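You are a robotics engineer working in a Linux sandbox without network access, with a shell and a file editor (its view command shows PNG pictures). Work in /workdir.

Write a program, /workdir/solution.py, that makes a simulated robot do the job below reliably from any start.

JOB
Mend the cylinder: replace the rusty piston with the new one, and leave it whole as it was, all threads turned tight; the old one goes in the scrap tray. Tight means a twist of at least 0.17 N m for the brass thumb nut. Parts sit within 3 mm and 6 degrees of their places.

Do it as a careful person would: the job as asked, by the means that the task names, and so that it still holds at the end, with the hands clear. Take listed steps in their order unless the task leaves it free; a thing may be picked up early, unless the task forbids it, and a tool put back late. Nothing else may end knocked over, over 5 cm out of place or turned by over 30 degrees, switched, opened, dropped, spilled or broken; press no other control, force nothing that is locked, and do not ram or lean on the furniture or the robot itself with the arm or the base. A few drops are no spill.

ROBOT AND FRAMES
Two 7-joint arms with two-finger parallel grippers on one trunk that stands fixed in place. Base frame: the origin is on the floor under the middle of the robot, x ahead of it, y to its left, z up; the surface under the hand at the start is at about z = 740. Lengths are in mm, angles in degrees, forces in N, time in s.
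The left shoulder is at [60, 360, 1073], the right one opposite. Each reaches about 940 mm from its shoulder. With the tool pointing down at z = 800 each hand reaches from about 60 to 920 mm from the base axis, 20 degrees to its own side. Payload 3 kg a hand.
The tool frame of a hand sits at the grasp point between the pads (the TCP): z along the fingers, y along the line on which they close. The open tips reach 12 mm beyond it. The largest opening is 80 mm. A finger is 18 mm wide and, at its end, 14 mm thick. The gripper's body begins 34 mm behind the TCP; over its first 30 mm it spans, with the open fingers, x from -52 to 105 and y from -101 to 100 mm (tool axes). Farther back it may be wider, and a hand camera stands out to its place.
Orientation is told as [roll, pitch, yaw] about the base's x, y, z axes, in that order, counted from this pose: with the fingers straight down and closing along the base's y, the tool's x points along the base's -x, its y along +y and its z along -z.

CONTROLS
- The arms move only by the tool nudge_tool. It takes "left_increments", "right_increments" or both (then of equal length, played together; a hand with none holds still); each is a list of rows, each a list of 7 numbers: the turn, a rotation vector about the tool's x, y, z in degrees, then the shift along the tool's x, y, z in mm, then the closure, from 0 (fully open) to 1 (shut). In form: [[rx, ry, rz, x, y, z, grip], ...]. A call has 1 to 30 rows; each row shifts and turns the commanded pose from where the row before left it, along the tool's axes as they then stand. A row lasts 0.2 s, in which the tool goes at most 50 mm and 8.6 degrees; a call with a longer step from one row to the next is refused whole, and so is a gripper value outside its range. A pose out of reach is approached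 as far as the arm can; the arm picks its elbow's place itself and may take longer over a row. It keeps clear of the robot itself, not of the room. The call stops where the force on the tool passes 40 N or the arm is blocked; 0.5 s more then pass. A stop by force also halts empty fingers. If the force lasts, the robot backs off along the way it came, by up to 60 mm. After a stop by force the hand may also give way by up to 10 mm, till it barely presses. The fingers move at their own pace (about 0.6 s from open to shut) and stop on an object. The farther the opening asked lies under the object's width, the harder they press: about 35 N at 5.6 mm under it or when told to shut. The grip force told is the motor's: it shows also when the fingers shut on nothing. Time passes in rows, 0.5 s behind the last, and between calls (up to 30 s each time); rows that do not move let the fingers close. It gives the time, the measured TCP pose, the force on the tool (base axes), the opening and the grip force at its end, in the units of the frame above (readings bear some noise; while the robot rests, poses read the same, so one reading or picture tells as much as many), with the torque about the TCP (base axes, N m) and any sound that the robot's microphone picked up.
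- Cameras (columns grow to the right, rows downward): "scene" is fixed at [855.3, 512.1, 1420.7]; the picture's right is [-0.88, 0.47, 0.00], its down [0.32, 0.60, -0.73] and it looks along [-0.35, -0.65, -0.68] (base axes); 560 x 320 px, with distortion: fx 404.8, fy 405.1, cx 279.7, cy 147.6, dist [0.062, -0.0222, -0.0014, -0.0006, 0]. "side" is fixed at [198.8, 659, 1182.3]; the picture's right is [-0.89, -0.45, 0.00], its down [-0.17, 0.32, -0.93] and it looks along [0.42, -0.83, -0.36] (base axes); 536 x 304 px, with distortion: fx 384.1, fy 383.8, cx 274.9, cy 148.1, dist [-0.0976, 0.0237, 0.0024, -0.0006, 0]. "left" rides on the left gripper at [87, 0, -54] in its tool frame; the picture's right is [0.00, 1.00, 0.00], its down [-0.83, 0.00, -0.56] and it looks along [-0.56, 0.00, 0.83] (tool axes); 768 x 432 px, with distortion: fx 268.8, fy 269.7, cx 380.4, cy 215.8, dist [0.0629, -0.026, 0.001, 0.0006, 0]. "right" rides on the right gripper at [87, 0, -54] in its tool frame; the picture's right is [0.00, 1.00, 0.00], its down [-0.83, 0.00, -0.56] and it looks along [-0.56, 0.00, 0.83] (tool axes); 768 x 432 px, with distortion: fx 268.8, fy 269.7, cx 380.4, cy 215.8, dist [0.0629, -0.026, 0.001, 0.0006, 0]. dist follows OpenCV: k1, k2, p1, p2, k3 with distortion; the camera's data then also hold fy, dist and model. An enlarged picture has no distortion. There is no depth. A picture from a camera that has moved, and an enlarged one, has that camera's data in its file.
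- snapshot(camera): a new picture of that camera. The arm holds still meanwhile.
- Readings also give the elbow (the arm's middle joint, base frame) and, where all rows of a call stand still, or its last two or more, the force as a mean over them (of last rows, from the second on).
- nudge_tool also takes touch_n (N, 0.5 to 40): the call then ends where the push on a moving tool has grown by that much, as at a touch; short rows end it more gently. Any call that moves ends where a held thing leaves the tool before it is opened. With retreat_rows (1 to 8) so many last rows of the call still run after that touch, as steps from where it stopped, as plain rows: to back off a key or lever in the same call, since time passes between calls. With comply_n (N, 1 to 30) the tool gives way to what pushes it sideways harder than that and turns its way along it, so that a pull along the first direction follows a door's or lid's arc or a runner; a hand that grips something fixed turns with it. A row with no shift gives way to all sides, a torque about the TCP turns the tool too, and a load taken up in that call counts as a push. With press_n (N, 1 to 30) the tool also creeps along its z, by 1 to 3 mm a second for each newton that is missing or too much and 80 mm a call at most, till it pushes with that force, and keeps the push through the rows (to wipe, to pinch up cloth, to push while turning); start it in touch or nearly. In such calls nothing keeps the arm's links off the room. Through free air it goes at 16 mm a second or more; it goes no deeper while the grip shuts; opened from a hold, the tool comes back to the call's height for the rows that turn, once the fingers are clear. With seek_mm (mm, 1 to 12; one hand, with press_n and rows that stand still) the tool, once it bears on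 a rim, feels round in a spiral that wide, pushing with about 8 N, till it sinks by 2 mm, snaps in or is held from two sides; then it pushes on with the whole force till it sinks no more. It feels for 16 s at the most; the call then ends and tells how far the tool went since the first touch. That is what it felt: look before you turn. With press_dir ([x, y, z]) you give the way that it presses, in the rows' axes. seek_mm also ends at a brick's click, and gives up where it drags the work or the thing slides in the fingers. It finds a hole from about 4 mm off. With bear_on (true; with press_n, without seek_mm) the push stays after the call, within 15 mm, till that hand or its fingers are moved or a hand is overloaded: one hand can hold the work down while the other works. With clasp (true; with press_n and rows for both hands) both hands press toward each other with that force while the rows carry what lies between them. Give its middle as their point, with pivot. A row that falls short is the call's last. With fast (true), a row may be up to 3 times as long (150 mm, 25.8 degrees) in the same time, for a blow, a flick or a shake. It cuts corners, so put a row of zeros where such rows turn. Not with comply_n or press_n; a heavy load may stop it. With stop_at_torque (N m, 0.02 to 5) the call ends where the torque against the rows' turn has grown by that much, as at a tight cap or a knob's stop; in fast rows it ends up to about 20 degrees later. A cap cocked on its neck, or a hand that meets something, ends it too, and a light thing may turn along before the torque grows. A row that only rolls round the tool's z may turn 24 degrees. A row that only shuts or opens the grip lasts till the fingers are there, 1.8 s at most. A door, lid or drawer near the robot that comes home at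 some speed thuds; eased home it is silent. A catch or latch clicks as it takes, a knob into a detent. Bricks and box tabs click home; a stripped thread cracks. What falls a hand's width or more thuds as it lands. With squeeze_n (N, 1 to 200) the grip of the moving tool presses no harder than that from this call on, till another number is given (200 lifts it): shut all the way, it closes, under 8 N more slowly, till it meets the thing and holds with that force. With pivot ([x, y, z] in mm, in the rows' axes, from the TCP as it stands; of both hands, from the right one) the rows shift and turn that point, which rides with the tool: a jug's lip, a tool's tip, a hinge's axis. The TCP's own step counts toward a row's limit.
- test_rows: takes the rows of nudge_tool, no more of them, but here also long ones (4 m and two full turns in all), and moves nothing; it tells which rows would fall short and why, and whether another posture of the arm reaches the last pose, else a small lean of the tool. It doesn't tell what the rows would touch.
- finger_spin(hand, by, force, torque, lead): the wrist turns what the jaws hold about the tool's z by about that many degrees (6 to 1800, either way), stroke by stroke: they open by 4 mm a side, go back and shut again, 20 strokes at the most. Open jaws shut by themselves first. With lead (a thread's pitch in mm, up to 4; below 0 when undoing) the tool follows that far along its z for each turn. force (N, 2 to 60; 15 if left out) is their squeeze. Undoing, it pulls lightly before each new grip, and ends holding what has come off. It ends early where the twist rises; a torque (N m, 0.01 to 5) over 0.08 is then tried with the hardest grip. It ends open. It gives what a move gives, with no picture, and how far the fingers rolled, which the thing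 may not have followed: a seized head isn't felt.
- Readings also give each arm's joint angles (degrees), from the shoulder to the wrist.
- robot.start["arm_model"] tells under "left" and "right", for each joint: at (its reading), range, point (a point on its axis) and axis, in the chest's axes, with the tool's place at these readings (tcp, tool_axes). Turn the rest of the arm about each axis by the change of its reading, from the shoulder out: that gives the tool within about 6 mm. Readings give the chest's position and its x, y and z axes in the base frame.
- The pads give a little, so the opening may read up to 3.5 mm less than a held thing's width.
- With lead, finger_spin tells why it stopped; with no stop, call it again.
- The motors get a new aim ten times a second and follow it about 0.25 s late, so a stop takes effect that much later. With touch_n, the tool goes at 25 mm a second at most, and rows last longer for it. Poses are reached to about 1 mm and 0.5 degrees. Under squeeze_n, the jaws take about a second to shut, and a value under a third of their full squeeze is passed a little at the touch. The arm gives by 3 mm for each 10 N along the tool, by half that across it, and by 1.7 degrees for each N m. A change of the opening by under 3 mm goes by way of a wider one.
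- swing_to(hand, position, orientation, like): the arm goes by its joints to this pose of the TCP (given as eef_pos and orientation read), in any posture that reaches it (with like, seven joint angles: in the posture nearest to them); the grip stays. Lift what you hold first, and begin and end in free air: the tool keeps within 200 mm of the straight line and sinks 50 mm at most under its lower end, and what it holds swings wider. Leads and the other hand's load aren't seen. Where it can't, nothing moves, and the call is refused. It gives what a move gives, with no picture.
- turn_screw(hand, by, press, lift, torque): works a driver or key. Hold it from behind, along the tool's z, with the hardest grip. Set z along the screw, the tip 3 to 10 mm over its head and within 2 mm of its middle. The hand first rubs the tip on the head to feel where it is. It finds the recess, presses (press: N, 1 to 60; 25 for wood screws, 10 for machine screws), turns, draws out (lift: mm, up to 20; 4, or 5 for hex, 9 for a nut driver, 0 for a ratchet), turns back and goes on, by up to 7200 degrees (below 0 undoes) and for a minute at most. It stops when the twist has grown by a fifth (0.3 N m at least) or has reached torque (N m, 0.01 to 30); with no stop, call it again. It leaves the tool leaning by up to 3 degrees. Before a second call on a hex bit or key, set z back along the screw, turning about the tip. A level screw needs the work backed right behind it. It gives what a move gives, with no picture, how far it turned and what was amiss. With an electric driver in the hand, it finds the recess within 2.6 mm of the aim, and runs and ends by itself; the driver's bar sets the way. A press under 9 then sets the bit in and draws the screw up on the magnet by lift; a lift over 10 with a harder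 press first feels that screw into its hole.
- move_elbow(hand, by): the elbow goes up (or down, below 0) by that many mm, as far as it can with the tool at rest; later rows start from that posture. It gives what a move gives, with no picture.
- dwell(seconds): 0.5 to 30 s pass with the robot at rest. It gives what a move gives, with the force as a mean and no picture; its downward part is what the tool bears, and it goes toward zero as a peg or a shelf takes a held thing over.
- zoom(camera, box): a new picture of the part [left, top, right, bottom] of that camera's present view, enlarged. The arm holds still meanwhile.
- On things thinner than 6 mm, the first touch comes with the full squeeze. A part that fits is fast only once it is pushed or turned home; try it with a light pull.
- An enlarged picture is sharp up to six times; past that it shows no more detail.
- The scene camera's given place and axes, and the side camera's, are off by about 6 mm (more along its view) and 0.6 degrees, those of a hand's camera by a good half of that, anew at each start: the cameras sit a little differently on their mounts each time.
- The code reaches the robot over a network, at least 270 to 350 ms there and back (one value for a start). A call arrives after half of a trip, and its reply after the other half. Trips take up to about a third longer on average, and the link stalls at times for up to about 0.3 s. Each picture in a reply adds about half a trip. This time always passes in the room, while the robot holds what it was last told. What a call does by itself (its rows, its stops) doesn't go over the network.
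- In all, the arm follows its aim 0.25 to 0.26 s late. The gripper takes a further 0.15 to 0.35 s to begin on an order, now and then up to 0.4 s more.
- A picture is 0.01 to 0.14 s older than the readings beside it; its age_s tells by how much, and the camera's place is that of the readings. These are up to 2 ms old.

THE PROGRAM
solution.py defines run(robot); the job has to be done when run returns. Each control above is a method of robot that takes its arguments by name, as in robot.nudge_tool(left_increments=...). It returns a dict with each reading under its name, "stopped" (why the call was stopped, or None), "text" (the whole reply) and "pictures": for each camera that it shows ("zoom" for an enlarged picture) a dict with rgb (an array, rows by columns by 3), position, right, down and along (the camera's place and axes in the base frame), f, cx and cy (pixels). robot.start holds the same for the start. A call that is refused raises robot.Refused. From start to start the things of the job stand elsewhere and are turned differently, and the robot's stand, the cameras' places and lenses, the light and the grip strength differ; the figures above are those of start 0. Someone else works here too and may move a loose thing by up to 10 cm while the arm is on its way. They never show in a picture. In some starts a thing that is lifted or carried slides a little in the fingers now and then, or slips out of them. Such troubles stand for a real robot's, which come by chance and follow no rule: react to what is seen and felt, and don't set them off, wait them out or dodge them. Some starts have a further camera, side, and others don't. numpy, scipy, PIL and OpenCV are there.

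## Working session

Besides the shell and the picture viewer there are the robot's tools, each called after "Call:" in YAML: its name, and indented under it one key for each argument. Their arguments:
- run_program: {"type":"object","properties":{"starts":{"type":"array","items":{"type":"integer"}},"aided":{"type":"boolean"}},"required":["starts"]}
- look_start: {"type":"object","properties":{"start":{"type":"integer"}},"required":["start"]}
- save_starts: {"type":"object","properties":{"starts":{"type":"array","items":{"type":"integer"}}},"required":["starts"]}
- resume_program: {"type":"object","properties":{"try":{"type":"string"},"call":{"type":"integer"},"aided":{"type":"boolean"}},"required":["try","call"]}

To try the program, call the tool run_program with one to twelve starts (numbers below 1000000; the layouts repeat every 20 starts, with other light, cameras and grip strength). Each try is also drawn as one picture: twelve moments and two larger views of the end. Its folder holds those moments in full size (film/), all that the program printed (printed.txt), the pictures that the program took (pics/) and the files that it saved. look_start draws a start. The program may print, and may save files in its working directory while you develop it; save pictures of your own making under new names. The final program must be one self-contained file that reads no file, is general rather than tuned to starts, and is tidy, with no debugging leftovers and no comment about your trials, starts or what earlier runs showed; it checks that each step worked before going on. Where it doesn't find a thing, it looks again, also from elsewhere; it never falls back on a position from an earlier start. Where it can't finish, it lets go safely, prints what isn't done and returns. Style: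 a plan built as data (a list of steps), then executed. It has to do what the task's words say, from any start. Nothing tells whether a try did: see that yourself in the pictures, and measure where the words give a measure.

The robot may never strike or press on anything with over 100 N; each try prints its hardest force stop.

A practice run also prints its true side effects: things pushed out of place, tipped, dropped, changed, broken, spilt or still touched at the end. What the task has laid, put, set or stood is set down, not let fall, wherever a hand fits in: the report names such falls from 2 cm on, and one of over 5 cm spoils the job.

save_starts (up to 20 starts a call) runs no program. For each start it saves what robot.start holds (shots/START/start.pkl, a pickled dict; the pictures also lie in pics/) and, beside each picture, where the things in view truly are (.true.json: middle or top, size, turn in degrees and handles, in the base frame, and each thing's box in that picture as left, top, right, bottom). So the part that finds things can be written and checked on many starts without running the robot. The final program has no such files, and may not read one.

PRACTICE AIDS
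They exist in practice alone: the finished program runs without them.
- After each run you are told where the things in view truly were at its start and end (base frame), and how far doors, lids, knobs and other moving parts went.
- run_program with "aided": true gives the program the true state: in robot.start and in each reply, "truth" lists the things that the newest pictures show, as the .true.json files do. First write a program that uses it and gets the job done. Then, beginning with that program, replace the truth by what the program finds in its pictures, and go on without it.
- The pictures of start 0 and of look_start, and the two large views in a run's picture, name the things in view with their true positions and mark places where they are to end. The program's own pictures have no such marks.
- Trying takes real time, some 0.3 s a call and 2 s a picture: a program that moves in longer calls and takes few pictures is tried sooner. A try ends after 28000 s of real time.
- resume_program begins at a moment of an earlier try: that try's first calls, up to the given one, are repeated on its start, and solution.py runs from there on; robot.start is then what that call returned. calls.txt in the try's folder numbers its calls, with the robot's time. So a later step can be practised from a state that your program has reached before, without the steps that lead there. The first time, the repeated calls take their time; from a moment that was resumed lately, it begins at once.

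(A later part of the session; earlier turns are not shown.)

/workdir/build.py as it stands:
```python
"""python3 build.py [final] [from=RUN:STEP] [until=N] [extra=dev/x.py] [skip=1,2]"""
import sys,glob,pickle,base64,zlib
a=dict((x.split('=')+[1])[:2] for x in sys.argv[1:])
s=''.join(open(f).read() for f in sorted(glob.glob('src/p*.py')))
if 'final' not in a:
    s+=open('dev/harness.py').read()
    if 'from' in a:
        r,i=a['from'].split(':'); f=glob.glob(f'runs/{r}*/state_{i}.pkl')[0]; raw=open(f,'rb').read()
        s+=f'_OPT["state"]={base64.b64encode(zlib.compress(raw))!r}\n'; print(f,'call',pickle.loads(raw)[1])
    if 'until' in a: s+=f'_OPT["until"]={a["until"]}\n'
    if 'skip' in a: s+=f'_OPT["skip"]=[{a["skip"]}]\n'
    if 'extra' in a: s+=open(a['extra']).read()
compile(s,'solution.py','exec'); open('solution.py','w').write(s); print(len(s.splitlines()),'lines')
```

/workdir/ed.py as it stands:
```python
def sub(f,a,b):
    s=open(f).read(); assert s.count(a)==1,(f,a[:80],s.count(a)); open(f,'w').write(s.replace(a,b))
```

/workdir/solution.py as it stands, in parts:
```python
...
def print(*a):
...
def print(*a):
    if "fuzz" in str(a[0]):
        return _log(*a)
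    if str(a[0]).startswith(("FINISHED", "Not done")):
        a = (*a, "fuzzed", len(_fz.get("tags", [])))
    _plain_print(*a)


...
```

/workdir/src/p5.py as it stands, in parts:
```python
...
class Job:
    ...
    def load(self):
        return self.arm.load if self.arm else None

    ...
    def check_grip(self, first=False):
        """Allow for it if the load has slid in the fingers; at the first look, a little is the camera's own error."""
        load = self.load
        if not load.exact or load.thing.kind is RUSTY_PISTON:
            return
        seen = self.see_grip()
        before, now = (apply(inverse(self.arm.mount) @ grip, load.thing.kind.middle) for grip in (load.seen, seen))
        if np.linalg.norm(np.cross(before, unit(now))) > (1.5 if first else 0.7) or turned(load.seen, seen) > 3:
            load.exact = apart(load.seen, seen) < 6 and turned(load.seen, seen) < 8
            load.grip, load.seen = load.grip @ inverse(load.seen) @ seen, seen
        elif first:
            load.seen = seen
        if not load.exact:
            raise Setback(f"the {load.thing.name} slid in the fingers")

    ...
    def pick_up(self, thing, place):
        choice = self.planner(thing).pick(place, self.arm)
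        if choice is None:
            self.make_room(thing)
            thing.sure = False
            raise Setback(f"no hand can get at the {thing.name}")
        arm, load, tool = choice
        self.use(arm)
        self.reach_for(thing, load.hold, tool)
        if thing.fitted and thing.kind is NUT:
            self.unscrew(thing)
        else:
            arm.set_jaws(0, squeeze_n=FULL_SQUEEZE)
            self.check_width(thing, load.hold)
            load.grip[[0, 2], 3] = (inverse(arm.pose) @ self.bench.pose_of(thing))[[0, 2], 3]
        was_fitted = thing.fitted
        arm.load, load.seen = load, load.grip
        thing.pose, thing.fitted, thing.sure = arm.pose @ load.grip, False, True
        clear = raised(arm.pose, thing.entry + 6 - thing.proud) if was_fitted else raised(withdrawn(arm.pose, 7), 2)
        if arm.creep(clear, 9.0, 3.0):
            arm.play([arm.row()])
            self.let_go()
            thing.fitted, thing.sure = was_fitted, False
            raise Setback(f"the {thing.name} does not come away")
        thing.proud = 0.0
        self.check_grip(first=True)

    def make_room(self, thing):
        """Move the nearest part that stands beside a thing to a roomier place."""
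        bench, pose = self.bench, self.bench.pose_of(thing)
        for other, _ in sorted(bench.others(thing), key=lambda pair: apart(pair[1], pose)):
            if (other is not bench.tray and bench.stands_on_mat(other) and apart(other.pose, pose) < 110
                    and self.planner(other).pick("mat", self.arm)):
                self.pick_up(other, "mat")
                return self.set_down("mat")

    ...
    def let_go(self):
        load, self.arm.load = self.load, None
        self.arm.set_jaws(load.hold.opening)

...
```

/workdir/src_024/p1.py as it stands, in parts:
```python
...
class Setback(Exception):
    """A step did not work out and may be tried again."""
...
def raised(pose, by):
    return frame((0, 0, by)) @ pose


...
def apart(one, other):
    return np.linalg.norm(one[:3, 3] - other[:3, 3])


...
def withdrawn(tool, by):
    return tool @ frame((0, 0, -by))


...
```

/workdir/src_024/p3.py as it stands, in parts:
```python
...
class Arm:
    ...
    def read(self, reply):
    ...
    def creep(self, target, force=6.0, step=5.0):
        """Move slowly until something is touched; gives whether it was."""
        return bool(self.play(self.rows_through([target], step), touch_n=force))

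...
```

Call:
run_program:
  starts: [132,133,134,135,136,137,138,139,124,141]
  aided: true

```text
start 132: the program ran to its end; ended at 940 s after 428 calls; force stops 0; side effects: none; picture: runs/026_start132/film.png
truly, at the start (base frame, mm): demonstration cylinder middle [681.0, 80.0, 805.0], turned -88.0 degrees; new piston middle [631.0, 254.0, 799.0], turned -146.0 degrees; cylinder cover middle [681.0, 80.0, 841.0], turned -88.0 degrees; brass thumb nut middle [680.0, 124.0, 855.0], turned -88.0 degrees; brass thumb nut middle [683.0, 36.0, 855.0], turned -88.0 degrees; rusty piston middle [681.0, 80.0, 833.0], turned -88.0 degrees; scrap tray top [724.0, -125.0, 756.0], turned 92.0 degrees; scrap tray middle [724.0, -125.0, 767.0], turned -88.0 degrees; cylinder service board middle [657.0, 123.0, 746.0], turned -88.0 degrees
truly, at the end (base frame, mm): demonstration cylinder middle [682.0, 81.0, 805.0], turned -88.0 degrees; new piston middle [682.0, 81.0, 833.0], turned 171.0 degrees; cylinder cover middle [682.0, 80.0, 841.0], turned -87.0 degrees; brass thumb nut middle [680.0, 125.0, 855.0], turned 13.0 degrees; brass thumb nut middle [683.0, 37.0, 855.0], turned -91.0 degrees; rusty piston middle [721.0, -122.0, 803.0], turned -90.0 degrees; scrap tray top [724.0, -125.0, 756.0], turned 92.0 degrees
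FINISHED at call 428 fuzzed 9

start 133: the program ran to its end; ended at 797 s after 352 calls; force stops 0; side effects: none; picture: runs/026_start133/film.png
truly, at the start (base frame, mm): demonstration cylinder middle [552.0, 22.0, 805.0], turned -90.0 degrees; new piston middle [656.0, -114.0, 799.0], turned 105.0 degrees; cylinder cover middle [552.0, 22.0, 841.0], turned -90.0 degrees; brass thumb nut middle [552.0, 66.0, 855.0], turned -90.0 degrees; brass thumb nut middle [552.0, -22.0, 855.0], turned -90.0 degrees; rusty piston middle [552.0, 22.0, 833.0], turned -90.0 degrees; scrap tray top [682.0, -292.0, 756.0], turned 54.0 degrees; scrap tray middle [682.0, -292.0, 767.0], turned -126.0 degrees; cylinder service board middle [591.0, -157.0, 746.0], turned -88.0 degrees
truly, at the end (base frame, mm): demonstration cylinder middle [551.0, 22.0, 805.0], turned -90.0 degrees; new piston middle [551.0, 21.0, 833.0], turned 105.0 degrees; cylinder cover middle [551.0, 22.0, 841.0], turned -90.0 degrees; brass thumb nut middle [551.0, 66.0, 855.0], turned 4.0 degrees; brass thumb nut middle [551.0, -22.0, 855.0], turned 6.0 degrees; rusty piston middle [681.0, -293.0, 803.0], turned -95.0 degrees; scrap tray top [682.0, -292.0, 756.0], turned 54.0 degrees; yellow light sensor middle [544.0, 618.0, 749.0], turned -15.0 degrees
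FINISHED at call 352 fuzzed 2

start 134: the program ran to its end; ended at 947 s after 426 calls; force stops 0; side effects: none; picture: runs/026_start134/film.png
truly, at the start (base frame, mm): demonstration cylinder middle [610.0, 3.0, 805.0], turned -96.0 degrees; new piston middle [742.0, 115.0, 799.0], turned -80.0 degrees; cylinder cover middle [610.0, 3.0, 841.0], turned -96.0 degrees; brass thumb nut middle [615.0, 47.0, 855.0], turned -96.0 degrees; brass thumb nut middle [605.0, -41.0, 855.0], turned -96.0 degrees; rusty piston middle [610.0, 3.0, 833.0], turned -96.0 degrees; scrap tray top [639.0, -260.0, 756.0], turned 89.0 degrees; scrap tray middle [639.0, -260.0, 767.0], turned -91.0 degrees; cylinder service board middle [585.0, -8.0, 746.0], turned -91.0 degrees; cylinder leaflet middle [926.0, 62.0, 873.0], turned -85.0 degrees
truly, at the end (base frame, mm): demonstration cylinder middle [609.0, 3.0, 805.0], turned -96.0 degrees; new piston middle [609.0, 3.0, 833.0], turned -67.0 degrees; cylinder cover middle [609.0, 3.0, 841.0], turned -97.0 degrees; brass thumb nut middle [614.0, 47.0, 855.0], turned 15.0 degrees; brass thumb nut middle [605.0, -40.0, 855.0], turned -3.0 degrees; rusty piston middle [636.0, -257.0, 803.0], turned -90.0 degrees; scrap tray top [639.0, -259.0, 756.0], turned 89.0 degrees
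Setback while trying to take off the cover: the cover does not come away.
Setback while trying to fit the new piston: the new piston slid in the fingers.
FINISHED at call 426 fuzzed 8

start 135: the program ran to its end; ended at 1063 s after 440 calls; force stops 0; side effects: none; picture: runs/026_start135/film.png
truly, at the start (base frame, mm): demonstration cylinder middle [528.0, 39.0, 805.0], turned -79.0 degrees; new piston middle [751.0, 164.0, 778.0], turned 22.0 degrees; cylinder cover middle [528.0, 39.0, 841.0], turned -79.0 degrees; brass thumb nut middle [520.0, 82.0, 855.0], turned -79.0 degrees; brass thumb nut middle [537.0, -4.0, 855.0], turned -79.0 degrees; rusty piston middle [528.0, 39.0, 833.0], turned -79.0 degrees; scrap tray top [588.0, -235.0, 756.0], turned 88.0 degrees; scrap tray middle [588.0, -235.0, 767.0], turned -92.0 degrees; cylinder service board middle [535.0, 17.0, 746.0], turned -92.0 degrees; cylinder leaflet middle [872.0, 99.0, 873.0], turned -81.0 degrees
truly, at the end (base frame, mm): demonstration cylinder middle [529.0, 39.0, 805.0], turned -79.0 degrees; new piston middle [529.0, 39.0, 833.0], turned -94.0 degrees; cylinder cover middle [529.0, 39.0, 841.0], turned -79.0 degrees; brass thumb nut middle [520.0, 82.0, 855.0], turned 88.0 degrees; brass thumb nut middle [537.0, -4.0, 855.0], turned 18.0 degrees; rusty piston middle [586.0, -235.0, 803.0], turned -78.0 degrees; scrap tray top [589.0, -235.0, 756.0], turned 88.0 degrees; yellow light sensor middle [494.0, 669.0, 749.0], turned -15.0 degrees
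FINISHED at call 440 fuzzed 5

start 136: the program ran to its end; ended at 929 s after 433 calls; force stops 0; side effects: none; picture: runs/026_start136/film.png
truly, at the start (base frame, mm): demonstration cylinder middle [619.0, 4.0, 805.0], turned -91.0 degrees; new piston middle [556.0, 162.0, 799.0], turned -71.0 degrees; cylinder cover middle [619.0, 4.0, 841.0], turned -91.0 degrees; brass thumb nut middle [620.0, 48.0, 855.0], turned -91.0 degrees; brass thumb nut middle [618.0, -40.0, 855.0], turned -91.0 degrees; rusty piston middle [619.0, 4.0, 833.0], turned -91.0 degrees; scrap tray top [665.0, -254.0, 756.0], turned 92.0 degrees; scrap tray middle [665.0, -254.0, 767.0], turned -88.0 degrees; cylinder service board middle [598.0, -6.0, 746.0], turned -88.0 degrees; cylinder leaflet middle [882.0, 7.0, 873.0], turned -90.0 degrees
truly, at the end (base frame, mm): demonstration cylinder middle [619.0, 4.0, 805.0], turned -91.0 degrees; new piston middle [619.0, 4.0, 833.0], turned -73.0 degrees; cylinder cover middle [618.0, 5.0, 841.0], turned -91.0 degrees; brass thumb nut middle [620.0, 48.0, 855.0], turned 45.0 degrees; brass thumb nut middle [618.0, -40.0, 855.0], turned -82.0 degrees; rusty piston middle [663.0, -255.0, 803.0], turned -119.0 degrees; scrap tray top [665.0, -254.0, 756.0], turned 91.0 degrees; yellow light sensor middle [544.0, 619.0, 749.0], turned -15.0 degrees
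FINISHED at call 433 fuzzed 7

start 137: the program ran to its end; ended at 950 s after 432 calls; force stops 0; side effects: none; picture: runs/026_start137/film.png
truly, at the start (base frame, mm): demonstration cylinder middle [667.0, 205.0, 805.0], turned -47.0 degrees; new piston middle [765.0, 428.0, 799.0], turned 94.0 degrees; cylinder cover middle [667.0, 205.0, 841.0], turned -47.0 degrees; brass thumb nut middle [637.0, 237.0, 855.0], turned -47.0 degrees; brass thumb nut middle [697.0, 173.0, 855.0], turned -47.0 degrees; rusty piston middle [667.0, 205.0, 833.0], turned -47.0 degrees; scrap tray top [721.0, -91.0, 756.0], turned 91.0 degrees; scrap tray middle [721.0, -91.0, 767.0], turned -89.0 degrees; cylinder service board middle [655.0, 157.0, 746.0], turned -89.0 degrees
truly, at the end (base frame, mm): demonstration cylinder middle [667.0, 206.0, 805.0], turned -47.0 degrees; new piston middle [667.0, 206.0, 833.0], turned 92.0 degrees; cylinder cover middle [667.0, 206.0, 841.0], turned -46.0 degrees; brass thumb nut middle [637.0, 238.0, 855.0], turned 79.0 degrees; brass thumb nut middle [697.0, 174.0, 855.0], turned 62.0 degrees; rusty piston middle [721.0, -93.0, 803.0], turned -12.0 degrees; scrap tray top [722.0, -91.0, 756.0], turned 91.0 degrees
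FINISHED at call 432 fuzzed 5

start 138: the program ran to its end; ended at 983 s after 430 calls; force stops 0; side effects: none; picture: runs/026_start138/film.png
truly, at the start (base frame, mm): demonstration cylinder middle [645.0, -144.0, 805.0], turned -79.0 degrees; new piston middle [753.0, 36.0, 799.0], turned -77.0 degrees; cylinder cover middle [645.0, -144.0, 841.0], turned -79.0 degrees; brass thumb nut middle [637.0, -100.0, 855.0], turned -79.0 degrees; brass thumb nut middle [654.0, -187.0, 855.0], turned -79.0 degrees; rusty piston middle [645.0, -144.0, 833.0], turned -79.0 degrees; scrap tray top [646.0, -338.0, 756.0], turned 89.0 degrees; cylinder service board middle [591.0, -87.0, 746.0], turned -91.0 degrees; scrap tray middle [646.0, -338.0, 767.0], turned -91.0 degrees
truly, at the end (base frame, mm): demonstration cylinder middle [645.0, -144.0, 805.0], turned -79.0 degrees; new piston middle [645.0, -143.0, 833.0], turned -86.0 degrees; cylinder cover middle [646.0, -144.0, 841.0], turned -79.0 degrees; brass thumb nut middle [637.0, -100.0, 855.0], turned -34.0 degrees; brass thumb nut middle [654.0, -187.0, 855.0], turned -21.0 degrees; rusty piston middle [645.0, -337.0, 803.0], turned -77.0 degrees; scrap tray top [646.0, -338.0, 756.0], turned 89.0 degrees; yellow light sensor middle [544.0, 619.0, 749.0], turned -15.0 degrees
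FINISHED at call 430 fuzzed 8

start 139: the program ran to its end; ended at 925 s after 397 calls; force stops 0; side effects: none; picture: runs/026_start139/film.png
truly, at the start (base frame, mm): demonstration cylinder middle [514.0, -139.0, 805.0], turned -112.0 degrees; new piston middle [753.0, -40.0, 778.0], turned -121.0 degrees; cylinder cover middle [514.0, -139.0, 841.0], turned -112.0 degrees; brass thumb nut middle [531.0, -98.0, 855.0], turned -112.0 degrees; brass thumb nut middle [498.0, -179.0, 855.0], turned -112.0 degrees; rusty piston middle [514.0, -139.0, 833.0], turned -112.0 degrees; scrap tray top [603.0, -332.0, 756.0], turned 92.0 degrees; scrap tray middle [603.0, -332.0, 767.0], turned -88.0 degrees; cylinder service board middle [535.0, -84.0, 746.0], turned -88.0 degrees; cylinder leaflet middle [875.0, -131.0, 873.0], turned -84.0 degrees
truly, at the end (base frame, mm): demonstration cylinder middle [514.0, -138.0, 805.0], turned -112.0 degrees; new piston middle [513.0, -137.0, 833.0], turned -43.0 degrees; cylinder cover middle [514.0, -137.0, 841.0], turned -112.0 degrees; brass thumb nut middle [530.0, -97.0, 855.0], turned 3.0 degrees; brass thumb nut middle [497.0, -179.0, 855.0], turned 4.0 degrees; rusty piston middle [603.0, -329.0, 803.0], turned -119.0 degrees; scrap tray top [603.0, -332.0, 756.0], turned 92.0 degrees; scrap tray middle [603.0, -332.0, 767.0], turned -88.0 degrees
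FINISHED at call 397 fuzzed 3

start 124: the program ran to its end; ended at 1091 s after 485 calls; force stops 0; side effects: none; picture: runs/026_start124/film.png
truly, at the start (base frame, mm): demonstration cylinder middle [495.0, -128.0, 805.0], turned -100.0 degrees; new piston middle [625.0, -88.0, 799.0], turned -173.0 degrees; cylinder cover middle [495.0, -128.0, 841.0], turned -100.0 degrees; brass thumb nut middle [503.0, -85.0, 855.0], turned -100.0 degrees; brass thumb nut middle [487.0, -171.0, 855.0], turned -100.0 degrees; rusty piston middle [495.0, -128.0, 833.0], turned -100.0 degrees; scrap tray top [547.0, -334.0, 756.0], turned 90.0 degrees; cylinder leaflet middle [824.0, -83.0, 873.0], turned -75.0 degrees; scrap tray middle [547.0, -334.0, 767.0], turned -90.0 degrees; cylinder service board middle [486.0, -84.0, 746.0], turned -90.0 degrees
truly, at the end (base frame, mm): demonstration cylinder middle [495.0, -128.0, 805.0], turned -100.0 degrees; new piston middle [495.0, -129.0, 833.0], turned -168.0 degrees; cylinder cover middle [495.0, -128.0, 841.0], turned -101.0 degrees; brass thumb nut middle [503.0, -85.0, 855.0], turned 113.0 degrees; brass thumb nut middle [487.0, -172.0, 855.0], turned 115.0 degrees; rusty piston middle [543.0, -333.0, 803.0], turned -105.0 degrees; scrap tray top [547.0, -334.0, 756.0], turned 90.0 degrees; yellow light sensor middle [444.0, 668.0, 749.0], turned -15.0 degrees; scrap tray middle [547.0, -334.0, 767.0], turned -90.0 degrees
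Setback while trying to fit the cover: the cover slid in the fingers.
Setback while trying to fit the cover: the cover slipped out of the fingers.
FINISHED at call 485 fuzzed 10

start 141: the program ran to its end; ended at 752 s after 330 calls; force stops 0; side effects: none; picture: runs/026_start141/film.png
truly, at the start (base frame, mm): demonstration cylinder middle [665.0, 10.0, 805.0], turned -65.0 degrees; new piston middle [843.0, 146.0, 799.0], turned -16.0 degrees; cylinder cover middle [665.0, 10.0, 841.0], turned -65.0 degrees; brass thumb nut middle [646.0, 49.0, 855.0], turned -65.0 degrees; brass thumb nut middle [683.0, -30.0, 855.0], turned -65.0 degrees; rusty piston middle [665.0, 10.0, 833.0], turned -65.0 degrees; scrap tray top [757.0, -242.0, 756.0], turned 89.0 degrees; scrap tray middle [757.0, -242.0, 767.0], turned -91.0 degrees; cylinder service board middle [701.0, 9.0, 746.0], turned -91.0 degrees
truly, at the end (base frame, mm): demonstration cylinder middle [664.0, 10.0, 805.0], turned -65.0 degrees; new piston middle [664.0, 9.0, 833.0], turned -20.0 degrees; cylinder cover middle [664.0, 9.0, 841.0], turned -65.0 degrees; brass thumb nut middle [645.0, 50.0, 855.0], turned -24.0 degrees; brass thumb nut middle [683.0, -30.0, 855.0], turned 71.0 degrees; rusty piston middle [756.0, -241.0, 803.0], turned -77.0 degrees; scrap tray top [757.0, -242.0, 756.0], turned 89.0 degrees
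FINISHED at call 330 fuzzed 1
```

```bash
cd /workdir; f=runs/026_start134/log.txt; grep -n "FUZZ\|^Setback\|STEP" $f | cut -c1-110 | head -50; n=$(grep -n "does not come away" $f | head -1 | cut -d: -f1); sed -n "$((n-22)),$((n+22))p" $f | cut -c1-200 | sed 's/ J\[.*\] E\[[^]]*\]//'
```

```text
1:STEP 0 at call 0: find the cylinder and the tray
14:STEP 1 at call 3: calibrate the hand cameras
35:FUZZ look #16
36:Setback while trying to calibrate the hand cameras: fuzz look.
68:STEP 2 at call 37: find the new piston
89:STEP 3 at call 50: take off the first nut
150:STEP 4 at call 88: take off the second nut
159:FUZZ locate #92
160:Setback while trying to take off the second nut: fuzz locate.
169:FUZZ locate #96
170:Setback while trying to take off the second nut: fuzz locate.
228:STEP 5 at call 131: take off the cover
238:FUZZ locate #136
239:Setback while trying to take off the cover: fuzz locate.
258:Setback while trying to take off the cover: the cover does not come away.
292:STEP 6 at call 168: put the rusty piston in the tray
302:FUZZ locate #173
303:Setback while trying to put the rusty piston in the tray: fuzz locate.
340:STEP 7 at call 197: fit the new piston
360:Setback while trying to fit the new piston: the new piston slid in the fingers.
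387:FUZZ find #225
388:Setback while trying to fit the new piston: fuzz find.
435:STEP 8 at call 254: fit the cover
470:STEP 9 at call 274: screw on the first nut
472:FUZZ glide #275
473:Setback while trying to screw on the first nut: fuzz glide.
541:STEP 10 at call 316: screw on the second nut
564:FUZZ look #328
565:Setback while trying to screw on the second nut: fuzz look.
622:STEP 11 at call 363: draw the cover down flat
652:STEP 12 at call 381: tighten the first nut
694:STEP 13 at call 403: tighten the second nut
737:STEP 14 at call 425: take the hands away
  #136 zoom {'camera': 'left', 'box': [157, 0, 590, 362]}
     fit_plate: 80.0 [609.15   2.9  752.  ] yaw -96.13 tilt 0.0 d [-0.34 -0.17] -0.15 
FUZZ locate #136
Setback while trying to take off the cover: fuzz locate.
  #137 t354.4 l n1  p[609.9, 1.7, 910.4] o[0.3, -0.2, -95.9] F[-0.4, 0.0, -0.3] Tz-0.02 op67.4
  #138 t356.9 l n8  p[505.9, 70.6, 1010.3] o[0.3, -0.1, -33.0] F[0.3, 0.0, -0.4] Tz0.0 op67.4
  #139 snapshot {'camera': 'left'}
     fit_plate: 80.0 [608.75   3.21 752.  ] yaw -96.16 tilt 0.0 d [-0.73  0.14] -0.18 
     take_in: first nut [579. 189. 752.]; second nut [ 479. -130.  752.]; scrap tray [ 638. -257.  752.]; new piston [741. 115. 752.] 
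     pick: cover -> mat: right [609.49   3.07 849.  ] tyaw 84.0 lean 0.0 hold (0, 0, 13.0) short 8.0 exact True grip turn [  0.   0. 180.] 
  #140 t362.2 l n15  p[352.3, 479.7, 1102.3] o[-0.1, 0.2, -0.2] F[0.8, 0.0, 0.3] Tz0.0 op67.4
  #141 t364.5 r n1  p[348.6, -479.6, 1101.2] o[-0.3, 0.0, 0.2] F[0.14, -0.07, -0.06] Tz-0.01 op67.8
  #142 t369.2 r n19  p[609.6, 4.1, 904.5] o[0.0, 0.2, 84.1] F[0.0, 0.0, -0.4] Tz-0.01 op67.8
  #143 zoom {'camera': 'right', 'box': [167, 7, 592, 366]}
     fit_plate: 80.0 [609.89   2.65 752.  ] yaw -96.06 tilt 0.0 d [ 0.4  -0.42] -0.08 
  #144 t372.5 r n9 {'touch_n': 6.0} p[609.0, 2.7, 862.4] o[-0.1, -0.5, 84.1] F[-0.2, -0.2, -0.9] Tz0.03 op67.8
  #145 t374.0 r n3 {'touch_n': 6.0} p[611.1, 3.6, 849.9] o[0.0, 0.2, 84.1] F[-0.5, -1.0, 0.2] Tz0.01 op67.8
  #146 t375.1 r n1 {'touch_n': 6.0} p[608.6, 3.3, 848.7] o[0.0, 0.2, 84.1] F[-0.2, 0.5, 0.4] Tz0.01 op67.8
  #147 t377.3 r n1 {'squeeze_n': 200.0} p[609.4, 3.0, 849.1] o[-0.1, 0.2, 83.7] F[0.2, -0.14, 0.15] Tz-0.02 op49.8
  #148 t380.0 r n20 {'touch_n': 9.0} p[609.3, 2.4, 866.7] o[-0.1, 0.2, 83.7] F[1.5, 0.1, -3.4] Tz-0.08 op49.8 STOP stopped in row 9 (right hand): TO
  #149 t381.2 r n1  p[609.2, 2.4, 866.8] o[-0.2, 0.1, 83.7] F[3.28, 2.02, -3.43] Tz0.0 op49.8
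  #150 t383.5 r n1  p[609.3, 2.4, 866.2] o[-0.1, 0.2, 83.7] F[0.09, 0.31, -0.78] Tz0.01 op67.9
Setback while trying to take off the cover: the cover does not come away.
  #151 t385.0 r n3  p[608.3, 2.0, 911.5] o[-0.1, 0.1, 83.6] F[0.0, 0.4, -0.5] Tz0.02 op67.9
  #152 t387.4 r n7  p[505.5, -66.9, 1006.6] o[0.1, 0.0, 33.2] F[-0.3, 0.4, -0.9] Tz0.01 op67.9
  #153 snapshot {'camera': 'right'}
     TRUTH brass thumb nut (479.0, -130.0, 759.0) 0 1.0
     fit_plate: 80.0 [608.25   2.69 752.  ] yaw -96.07 tilt 0.0 d [-1.24 -0.38] -0.09 
     take_in: first nut [579. 189. 752.]; second nut [ 479. -130.  752.]; scrap tray [ 636. -259.  752.]; new piston [741. 115. 752.] 
     pick: cover -> mat: right [609.49   3.07 849.  ] tyaw 84.0 lean 0.0 hold (0, 0, 13.0) short 8.0 exact True grip turn [  0.   0. 180.] 
  #154 t391.6 r n9  p[609.5, 4.5, 907.3] o[-0.1, 0.1, 84.6] F[-1.0, 0.6, -0.3] Tz0.01 op67.9
  #155 zoom {'camera': 'right', 'box': [173, 5, 589, 361]}
     fit_plate: 80.0 [609.85   2.88 752.  ] yaw -96.08 tilt 0.0 d [ 0.36 -0.19] -0.09 
  #156 t394.9 r n9 {'touch_n': 6.0} p[608.1, 3.3, 863.5] o[0.3, 0.0, 83.7] F[-0.3, 0.8, 0.4] Tz0.01 op67.9
  #157 t396.4 r n3 {'touch_n': 6.0} p[611.1, 2.2, 849.0] o[0.2, 0.0, 84.2] F[0.8, -0.2, 0.0] Tz-0.03 op67.9
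  #158 t397.5 r n1 {'touch_n': 6.0} p[610.1, 3.4, 848.8] o[-0.5, 0.0, 84.2] F[-0.8, -0.4, -0.2] Tz-0.01 op67.9
  #159 t399.5 r n1 {'squeeze_n': 200.0} p[609.7, 3.6, 849.0] o[-0.3, -0.3, 84.2] F[-0.08, 0.18, 0.24] Tz0.02 op49.8
  #160 t404.5 r n20 {'touch_n': 9.0} p[609.5, 4.0, 907.0] o[-0.2, -0.4, 84.2] F[-0.3, 0.1, -2.9] Tz-0.02 op49.8
  #161 zoom {'camera': 'right', 'box': [285, 252, 473, 427]}
     TRUTH cylinder cover (609.0, 4.0, 899.0) 1 -96.0
     fit_outline: brass n1 [609.19   3.78 887.09] yaw -95.83 tilt 0.3 miss 0.05 d [-0.14 -0.02  0.89] 
     see_grip: [ 0.69  0.13 20.11] vs grip [ 0.66 -0.   21.  ] turn [-0.  -0.1  0. ] 
  #162 t408.8 r n13  p[499.0, 149.2, 801.0] o[-0.2, 0.4, 74.9] F[0.2, 0.4, -2.6] Tz-0.03 op49.8
     carry: [500. 150. 752.] yaw -105.00 tilt 0.0 
  #163 zoom {'camera': 'right', 'box': [284, 254, 474, 430]}
```

```bash
cd /workdir && f=runs/026_start134/log.txt; n=$(grep -n "slid in the" $f | head -1 | cut -d: -f1); sed -n "$((n-12)),$((n+10))p" $f | cut -c1-190 | sed 's/ J\[.*\] E\[[^]]*\]//'; echo ======; f=runs/026_start124/log.txt; n=$(grep -n "slid in the" $f | head -1 | cut -d: -f1); sed -n "$((n-12)),$((n+14))p" $f | cut -c1-190 | sed 's/ J\[.*\] E\[[^]]*\]//'
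```

```text
  #202 t490.2 l n19  p[744.6, 116.0, 879.1] o[0.1, 0.0, -60.2] F[0.3, 0.4, 0.8] Tz0.01 op33.6
  #203 zoom {'camera': 'left', 'box': [316, 118, 430, 235]}
     fit_outline: blue n1 [741.72 115.03 752.  ] yaw 0.00 tilt 0.0 miss 0.13 d [ 0.52 -0.3   0.  ] 
  #204 t493.4 l n8 {'touch_n': 6.0} p[740.6, 115.0, 838.8] o[0.0, 0.1, -59.7] F[0.9, 0.1, 0.3] Tz0.0 op33.6
  #205 t494.9 l n3 {'touch_n': 6.0} p[741.2, 114.3, 823.8] o[0.0, 0.1, -60.2] F[0.7, -0.1, -0.2] Tz0.0 op33.6
  #206 t496.4 l n1 {'squeeze_n': 200.0} p[741.1, 114.6, 823.6] o[0.1, 0.1, -60.2] F[0.13, 0.12, -0.1] Tz-0.04 op11.6
  #207 t497.9 l n3 {'touch_n': 9.0} p[740.7, 114.5, 832.5] o[0.0, 0.1, -60.2] F[-0.8, -0.2, 0.5] Tz-0.03 op12.4
  #208 zoom {'camera': 'left', 'box': [301, 148, 454, 301]}
     TRUTH new piston (740.0, 115.0, 799.0) 1 -77.0
     fit_outline: blue n1 [739.29 116.47 755.82] yaw -60.21 tilt 1.8 miss 0.67 d [-1.26  1.86 -5.02] 
     fit_outline: blue n1 [739.85 114.64 752.51] yaw -60.21 tilt 0.4 miss 0.12 d [-0.69  0.03 -8.33] 
     see_grip: [ 0.29 -0.59 79.93] vs grip [-0.06  0.   71.6 ] turn [-0.    0.32 -0.  ] 
Setback while trying to fit the new piston: the new piston slid in the fingers.
  #209 t501.5 l n9  p[660.9, 171.2, 882.5] o[0.0, -0.2, -60.2] F[-0.5, 0.4, -1.9] Tz0.01 op11.5
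     carry: [660. 170. 752.] yaw -60.00 tilt 0.0 
  #210 t504.6 l n11 {'touch_n': 4.0} p[660.0, 170.8, 843.2] o[0.0, -0.6, -59.9] F[0.1, -0.3, -1.1] Tz0.01 op11.5
  #211 t507.5 l n20 {'touch_n': 3.0} p[659.7, 170.4, 832.5] o[0.1, -0.5, -59.9] F[-0.1, -0.4, 0.1] Tz0.0 op11.5 STOP stopped in row 10 (lef
  #212 t509.0 l n1  p[660.7, 171.0, 832.5] o[0.1, -0.5, -59.9] F[-0.02, -0.1, 0.27] Tz-0.02 op34.6
  #213 t510.5 l n3  p[660.9, 172.8, 885.7] o[0.1, -0.5, -59.9] F[-0.1, -0.3, -0.9] Tz-0.05 op34.6
  #214 t513.2 l n9  p[505.0, 69.5, 1011.9] o[-0.1, -0.1, -32.6] F[0.1, 0.7, -0.3] Tz-0.02 op34.6
  #215 snapshot {'camera': 'left'}
     TRUTH new piston (659.0, 170.0, 799.0) 0 -76.0
     fit_plate: 80.0 [608.35   3.31 752.  ] yaw -96.25 tilt 0.0 d [-1.14  0.24] -0.27 
======
     TRUTH cylinder cover (388.0, -187.0, 996.0) 0 -152.0
     fit_plate: 80.0 None 
     take_in: second nut [ 381. -270.  752.]; cover [ 388. -187.  987.]; scrap tray [ 543. -334.  752.]; rusty piston [ 543. -332.  756.] 
  #207 t479.9 r n10  p[492.6, -128.9, 919.8] o[0.2, 0.1, 79.7] F[-0.7, -0.2, -2.1] Tz0.01 op49.6
     carry: [ 495.14 -128.09  828.  ] yaw -100.23 tilt 0.0 
  #208 zoom {'camera': 'right', 'box': [196, 25, 557, 349]}
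     TRUTH cylinder cover (492.0, -128.0, 903.0) 0 -100.0
     fit_plate: 80.0 [ 495.12 -128.63  752.  ] yaw -100.05 tilt 0.0 d [-0.02 -0.54] 0.18 
  #209 zoom {'camera': 'right', 'box': [294, 270, 477, 431]}
     TRUTH cylinder cover (493.0, -128.0, 903.0) 0 -100.0
     fit_outline: brass n1 [ 492.46 -128.85  890.6 ] yaw -100.30 tilt 0.8 miss 0.08 d [-0.18 -0.51 -8.27] 
     see_grip: [-0.05  0.08 28.99] vs grip [-0.63 -0.   21.2 ] turn [-0.   -0.61  0.  ] 
Setback while trying to fit the cover: the cover slid in the fingers.
  #210 t483.3 r n15  p[480.9, -81.0, 927.0] o[-0.1, 0.0, 82.3] F[-0.4, 0.5, 0.6] Tz0.02 op0.0 STOP stopped in row 6 (right hand): the held t
Setback while trying to fit the cover: the cover slipped out of the fingers.
  #211 t484.7 r n1  p[481.1, -81.4, 927.8] o[-0.2, 0.2, 82.2] F[-0.1, 0.2, 0.06] Tz0.03 op9.9
  #212 t486.9 r n7  p[383.8, -186.9, 1009.5] o[0.1, -0.3, 27.7] F[-0.2, -1.1, -0.5] Tz0.04 op9.9
  #213 snapshot {'camera': 'right'}
     TRUTH cylinder cover (363.0, -40.0, 765.0) 0 -106.0
     fit_plate: 80.0 [ 494.12 -128.23  752.  ] yaw -99.95 tilt 0.0 d [-1.02 -0.14] 0.27 
     take_in: first nut [560.  50. 752.]; second nut [ 381. -270.  752.]; scrap tray [ 543. -334.  752.]; rusty piston [ 543. -332.  756.] 
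  #214 t489.7 r n5  p[355.7, -66.9, 1010.3] o[-0.3, 0.1, -6.5] F[-0.6, -0.3, -0.9] Tz0.04 op9.9
  #215 snapshot {'camera': 'right'}
     candidates: cover  
  #216 t493.3 r n11  p[446.1, -200.8, 1010.7] o[0.1, -0.2, 74.0] F[-0.3, 0.0, -0.2] Tz-0.01 op9.9
  #217 snapshot {'camera': 'right'}
     candidates: cover [360. -41. 775.] [363. -43. 778.] 
```

```bash
cd /workdir && cat > e_.py <<'EOF'
from ed import sub
s=open('src/p5.py').read()
a=s.index('        was_fitted = thing.fitted\n'); b=s.index('    def make_room')
s=s[:a]+'''        self.lift(load)

    def lift(self, load):
        """Draw a gripped thing clear of its place; put it back if it catches there or is left hanging by its edge."""
        arm, thing = self.arm, load.thing
        start, grip, was_fitted = arm.pose, load.grip, thing.fitted
        clear = raised(start, thing.entry + 6 - thing.proud) if was_fitted else raised(withdrawn(start, 7), 2)
        arm.load, load.seen = load, grip
        thing.pose, thing.fitted, thing.sure = start @ grip, False, True
        caught = all(arm.creep(clear, 9.0, 3.0) for _ in range(3))
        if not caught:
            self.check_grip(first=True)
        if caught or not was_fitted and apart(load.grip, grip) > 4:
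            arm.creep(start, 4.0, 2.0)
            self.let_go()
            thing.fitted, thing.sure = was_fitted, False
            raise Setback(f"the {thing.name} does not come away with the fingers")

'''+s[b:]
open('src/p5.py','w').write(s)
sub('src/p5.py','load.exact = apart(load.seen, seen) < 6 and','load.exact = apart(load.seen, seen) < 12 and')
EOF
python3 e_.py; grep -n "proud" src/*.py
```

```text
src/p1.py:223:    proud: float = 0.0          # how far over its place it then sits
src/p4.py:31:        return raised(self.cylinder @ thing.seat, thing.proud) if thing.fitted else thing.pose
src/p4.py:180:            thing.fitted, thing.proud = True, max(offset[2], 0.0)
src/p4.py:375:            pose = raised(pose, THREAD_LENGTH - thing.proud)
src/p5.py:243:        clear = raised(start, thing.entry + 6 - thing.proud) if was_fitted else raised(withdrawn(start, 7), 2)
src/p5.py:342:        proud = THREAD_LENGTH if thing.kind is NUT else 0.0
src/p5.py:344:        arm.creep(raised(arm.pose, proud - 4 - height()), 5.0, 1.5)
src/p5.py:347:                if height() > proud + 2.5:
src/p5.py:349:            if height() > proud + 2.5:
src/p5.py:354:        thing.fitted, thing.proud, arm.load = True, proud, None
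src/p5.py:377:        nut.proud = min(THREAD_LENGTH, nut.proud - THREAD_PITCH * angle / 360)
src/p5.py:386:            pull = 3.0 if nut.proud + THREAD_PITCH * angle / 360 > THREAD_LENGTH else 0.0
src/p5.py:420:        return nut.proud + fit_outline(NUT, [(view, patch)], pose, (0.2, 0.2, 10, 0, 0, 0))[0][2, 3] - pose[2, 3]
src/p5.py:486:        proud = self.leave_nut(nut)
src/p5.py:487:        if proud > 2.0:
src/p5.py:488:            nut.proud = proud
```

```bash
cd /workdir && awk 'length>120{print FILENAME":"FNR": "length}' src/p*.py | tr '\n' ' '; echo; python3 build.py final && python3 - <<'EOF'
import ast,collections,re
src=open('solution.py').read(); t=ast.parse(src)
names=collections.Counter(re.findall(r'[A-Za-z_]\w*',src))
defs=set()
for n in ast.walk(t):
    if isinstance(n,(ast.FunctionDef,ast.ClassDef)): defs.add(n.name)
    if isinstance(n,ast.Name) and isinstance(n.ctx,ast.Store): defs.add(n.id)
    if isinstance(n,ast.Attribute) and isinstance(n.ctx,ast.Store): defs.add(n.attr)
    if isinstance(n,ast.alias): defs.add(n.asname or n.name)
print('used once:',[d for d in defs if names[d]<2])
for f in ast.walk(t):
    if isinstance(f,ast.FunctionDef):
        st={n.id for n in ast.walk(f) if isinstance(n,ast.Name) and isinstance(n.ctx,ast.Store)}|{a.arg for a in f.args.args}
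        ld={n.id for n in ast.walk(f) if isinstance(n,ast.Name) and isinstance(n.ctx,ast.Load)}
        u=st-ld-{'_','self'}
        if u: print(f.name,u)
EOF
awk 'length>120{print FILENAME":"FNR": "$0}' src/p*.py
```

```text
src/p1.py:195: 125 src/p1.py:198: 121 src/p2.py:82: 125 src/p2.py:177: 122 src/p2.py:206: 124 src/p2.py:252: 125 src/p2.py:263: 124 src/p2.py:323: 134 src/p2.py:349: 121 src/p3.py:156: 123 src/p3.py:239: 123 src/p4.py:90: 121 src/p4.py:92: 121 src/p4.py:95: 128 src/p4.py:144: 121 src/p4.py:211: 121 src/p4.py:213: 133 src/p4.py:222: 123 src/p4.py:273: 124 src/p4.py:298: 145 src/p4.py:317: 122 src/p4.py:323: 127 src/p4.py:328: 122 src/p5.py:123: 121 src/p5.py:131: 122 src/p5.py:203: 122 src/p5.py:281: 127 src/p5.py:370: 121 src/p5.py:520: 122 
1853 lines
used once: ['run']
src/p1.py:195:              np.r_[sheet(*COVER_PLATE), sheet(*COVER_PLATE[:2], COVER_UNDERSIDE), lathe((19.0, 0.0), (11.6, 26.0), every=6)],
src/p1.py:198:               Hold((0, 0, 23.0), 23.0, 36.0, 9.7, on_boss=True), Hold((0, 0, 2.0), 38.0, 50.0, 10.3, 180, on_boss=True)),
src/p2.py:82:             "brass": lambda: (yellow > np.where((self.light > 200) & (warm < 0.04), 0.17, 0.31)) & (abs(warm - 0.05) < 0.17),
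src/p2.py:177:     best = min((descend(start, tolerance) for start in (zero, descend(zero, 30 * tolerance).x)), key=lambda fit: fit.cost)
src/p2.py:206:     """The upright pose nearest to a guess whose outline takes in a patch, which may be partly hidden; None if it cannot."""
src/p2.py:252:         inner, outer = ((ring / ring.sum()).astype(np.float32) for ring in ((out < 0) & (out > -10), (out > 0) & (out < 10)))
src/p2.py:263:     edges = np.array([np.roll([(sign * plate[axis], along), (sign, 0)], axis, axis=1) for axis in (0, 1) for sign in (-1, 1)
src/p2.py:323:     pose = max(pose, flipped(pose, kind.middle[2]), key=lambda pose: sum(apply(inverse(pose), view.pose[:3, 3])[2] for view in views))
src/p2.py:349:         pairs = [np.c_[spots + side * gap * normals, np.full(len(spots), face), np.ones(len(spots))] for side in (-1, 1)]
src/p3.py:156:         """Poses a row apart on straight moves through the targets; a wide turn goes the way that the last joint allows."""
src/p3.py:239:         """Leave a bad posture: elbow and hand up, toward the rest pose as far as that goes, and the rest by the joints."""
src/p4.py:90:         """The rough pose of the whole cylinder, by its two nuts with the bush between them; None if they do not show."""
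src/p4.py:92:         brass = [view.at_height(patch.middle, height) for patch in view.patches("brass", view.at_height((0, 0), height))]
src/p4.py:95:             if abs(np.hypot(x, y) - 2 * STUD_OFFSET) < 9 and np.linalg.norm(bush - middle) < 18 and self.beyond_mat(middle) < 0:
src/p4.py:144:         pose = search_plate(view, COVER_PLATE, near[0] + span, near[1] + span, but=[apply(self.cylinder, CYLINDER_SKIN)])
src/p4.py:211:         """For each tool pose, the lowest height at which hand and load pass over everything, even if the load slides."""
src/p4.py:213:             return tuple(np.clip(np.round((points[:, :2] - GRID[0, 0, :2]) / CELL), 0, np.subtract(GRID.shape[:2], 1)).astype(int).T)
src/p4.py:222:         return np.array([tool[2, 3] + (relief[cells(points)] - points[:, 2]).max() for tool, points in zip(tools, placed)])
src/p4.py:273:         return product(range(0, 360, 30), [0]) if hold.on_boss else product([0] if thing.kind.is_round else [0, 180], leans)
src/p4.py:298:             return [spot @ turn @ raised(pose, -apply(pose, self.thing.kind.skin)[:, 2].min()) for spot in self.spots[:4] for turn in TURNS[::2]]
src/p4.py:317:             again = sum(other is arm and apart(tool, pose) < 15 and turned(tool, pose) < 25 for other, pose in self.tried)
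src/p4.py:323:         costs = 0.05 * np.arange(len(poses))[:, None, None] + np.abs(tips) / 4 + lean_of(tools) / 10 + arm.strain(tools, wound)
src/p4.py:328:         return cheapest([(cost, option) for cost, option in zip(costs[possible], options) if option[1] > 1], crowding, 30)
src/p5.py:123:         tools = [self.viewpoint(point, turn * self.arm.side, point[2] + 120) for turn in (-50, 0, 50, 90, -90, 130, 170)]
src/p5.py:131:             plates = [pose for pose in (bench.cover_on_its_back(view, point, 12.0) for view in views) if pose is not None]
src/p5.py:203:             stop = next((to for to in (place, *STOPS) if planner.delivery(self.arm, self.load, to)[1] is not None), "mat")
src/p5.py:281:         outposts = {arm: frame((0, -60 * arm.side, 0)) @ withdrawn(pose, 170) for arm, pose in ((giver, tool), (taker, other))}
src/p5.py:370:         """Grip a nut and turn it clockwise by an angle; gives how far the hand went and whether the twist stopped it."""
src/p5.py:520:         """After a setback: open fingers that hold nothing loose and ease the arms; to start afresh, put the load down."""
```

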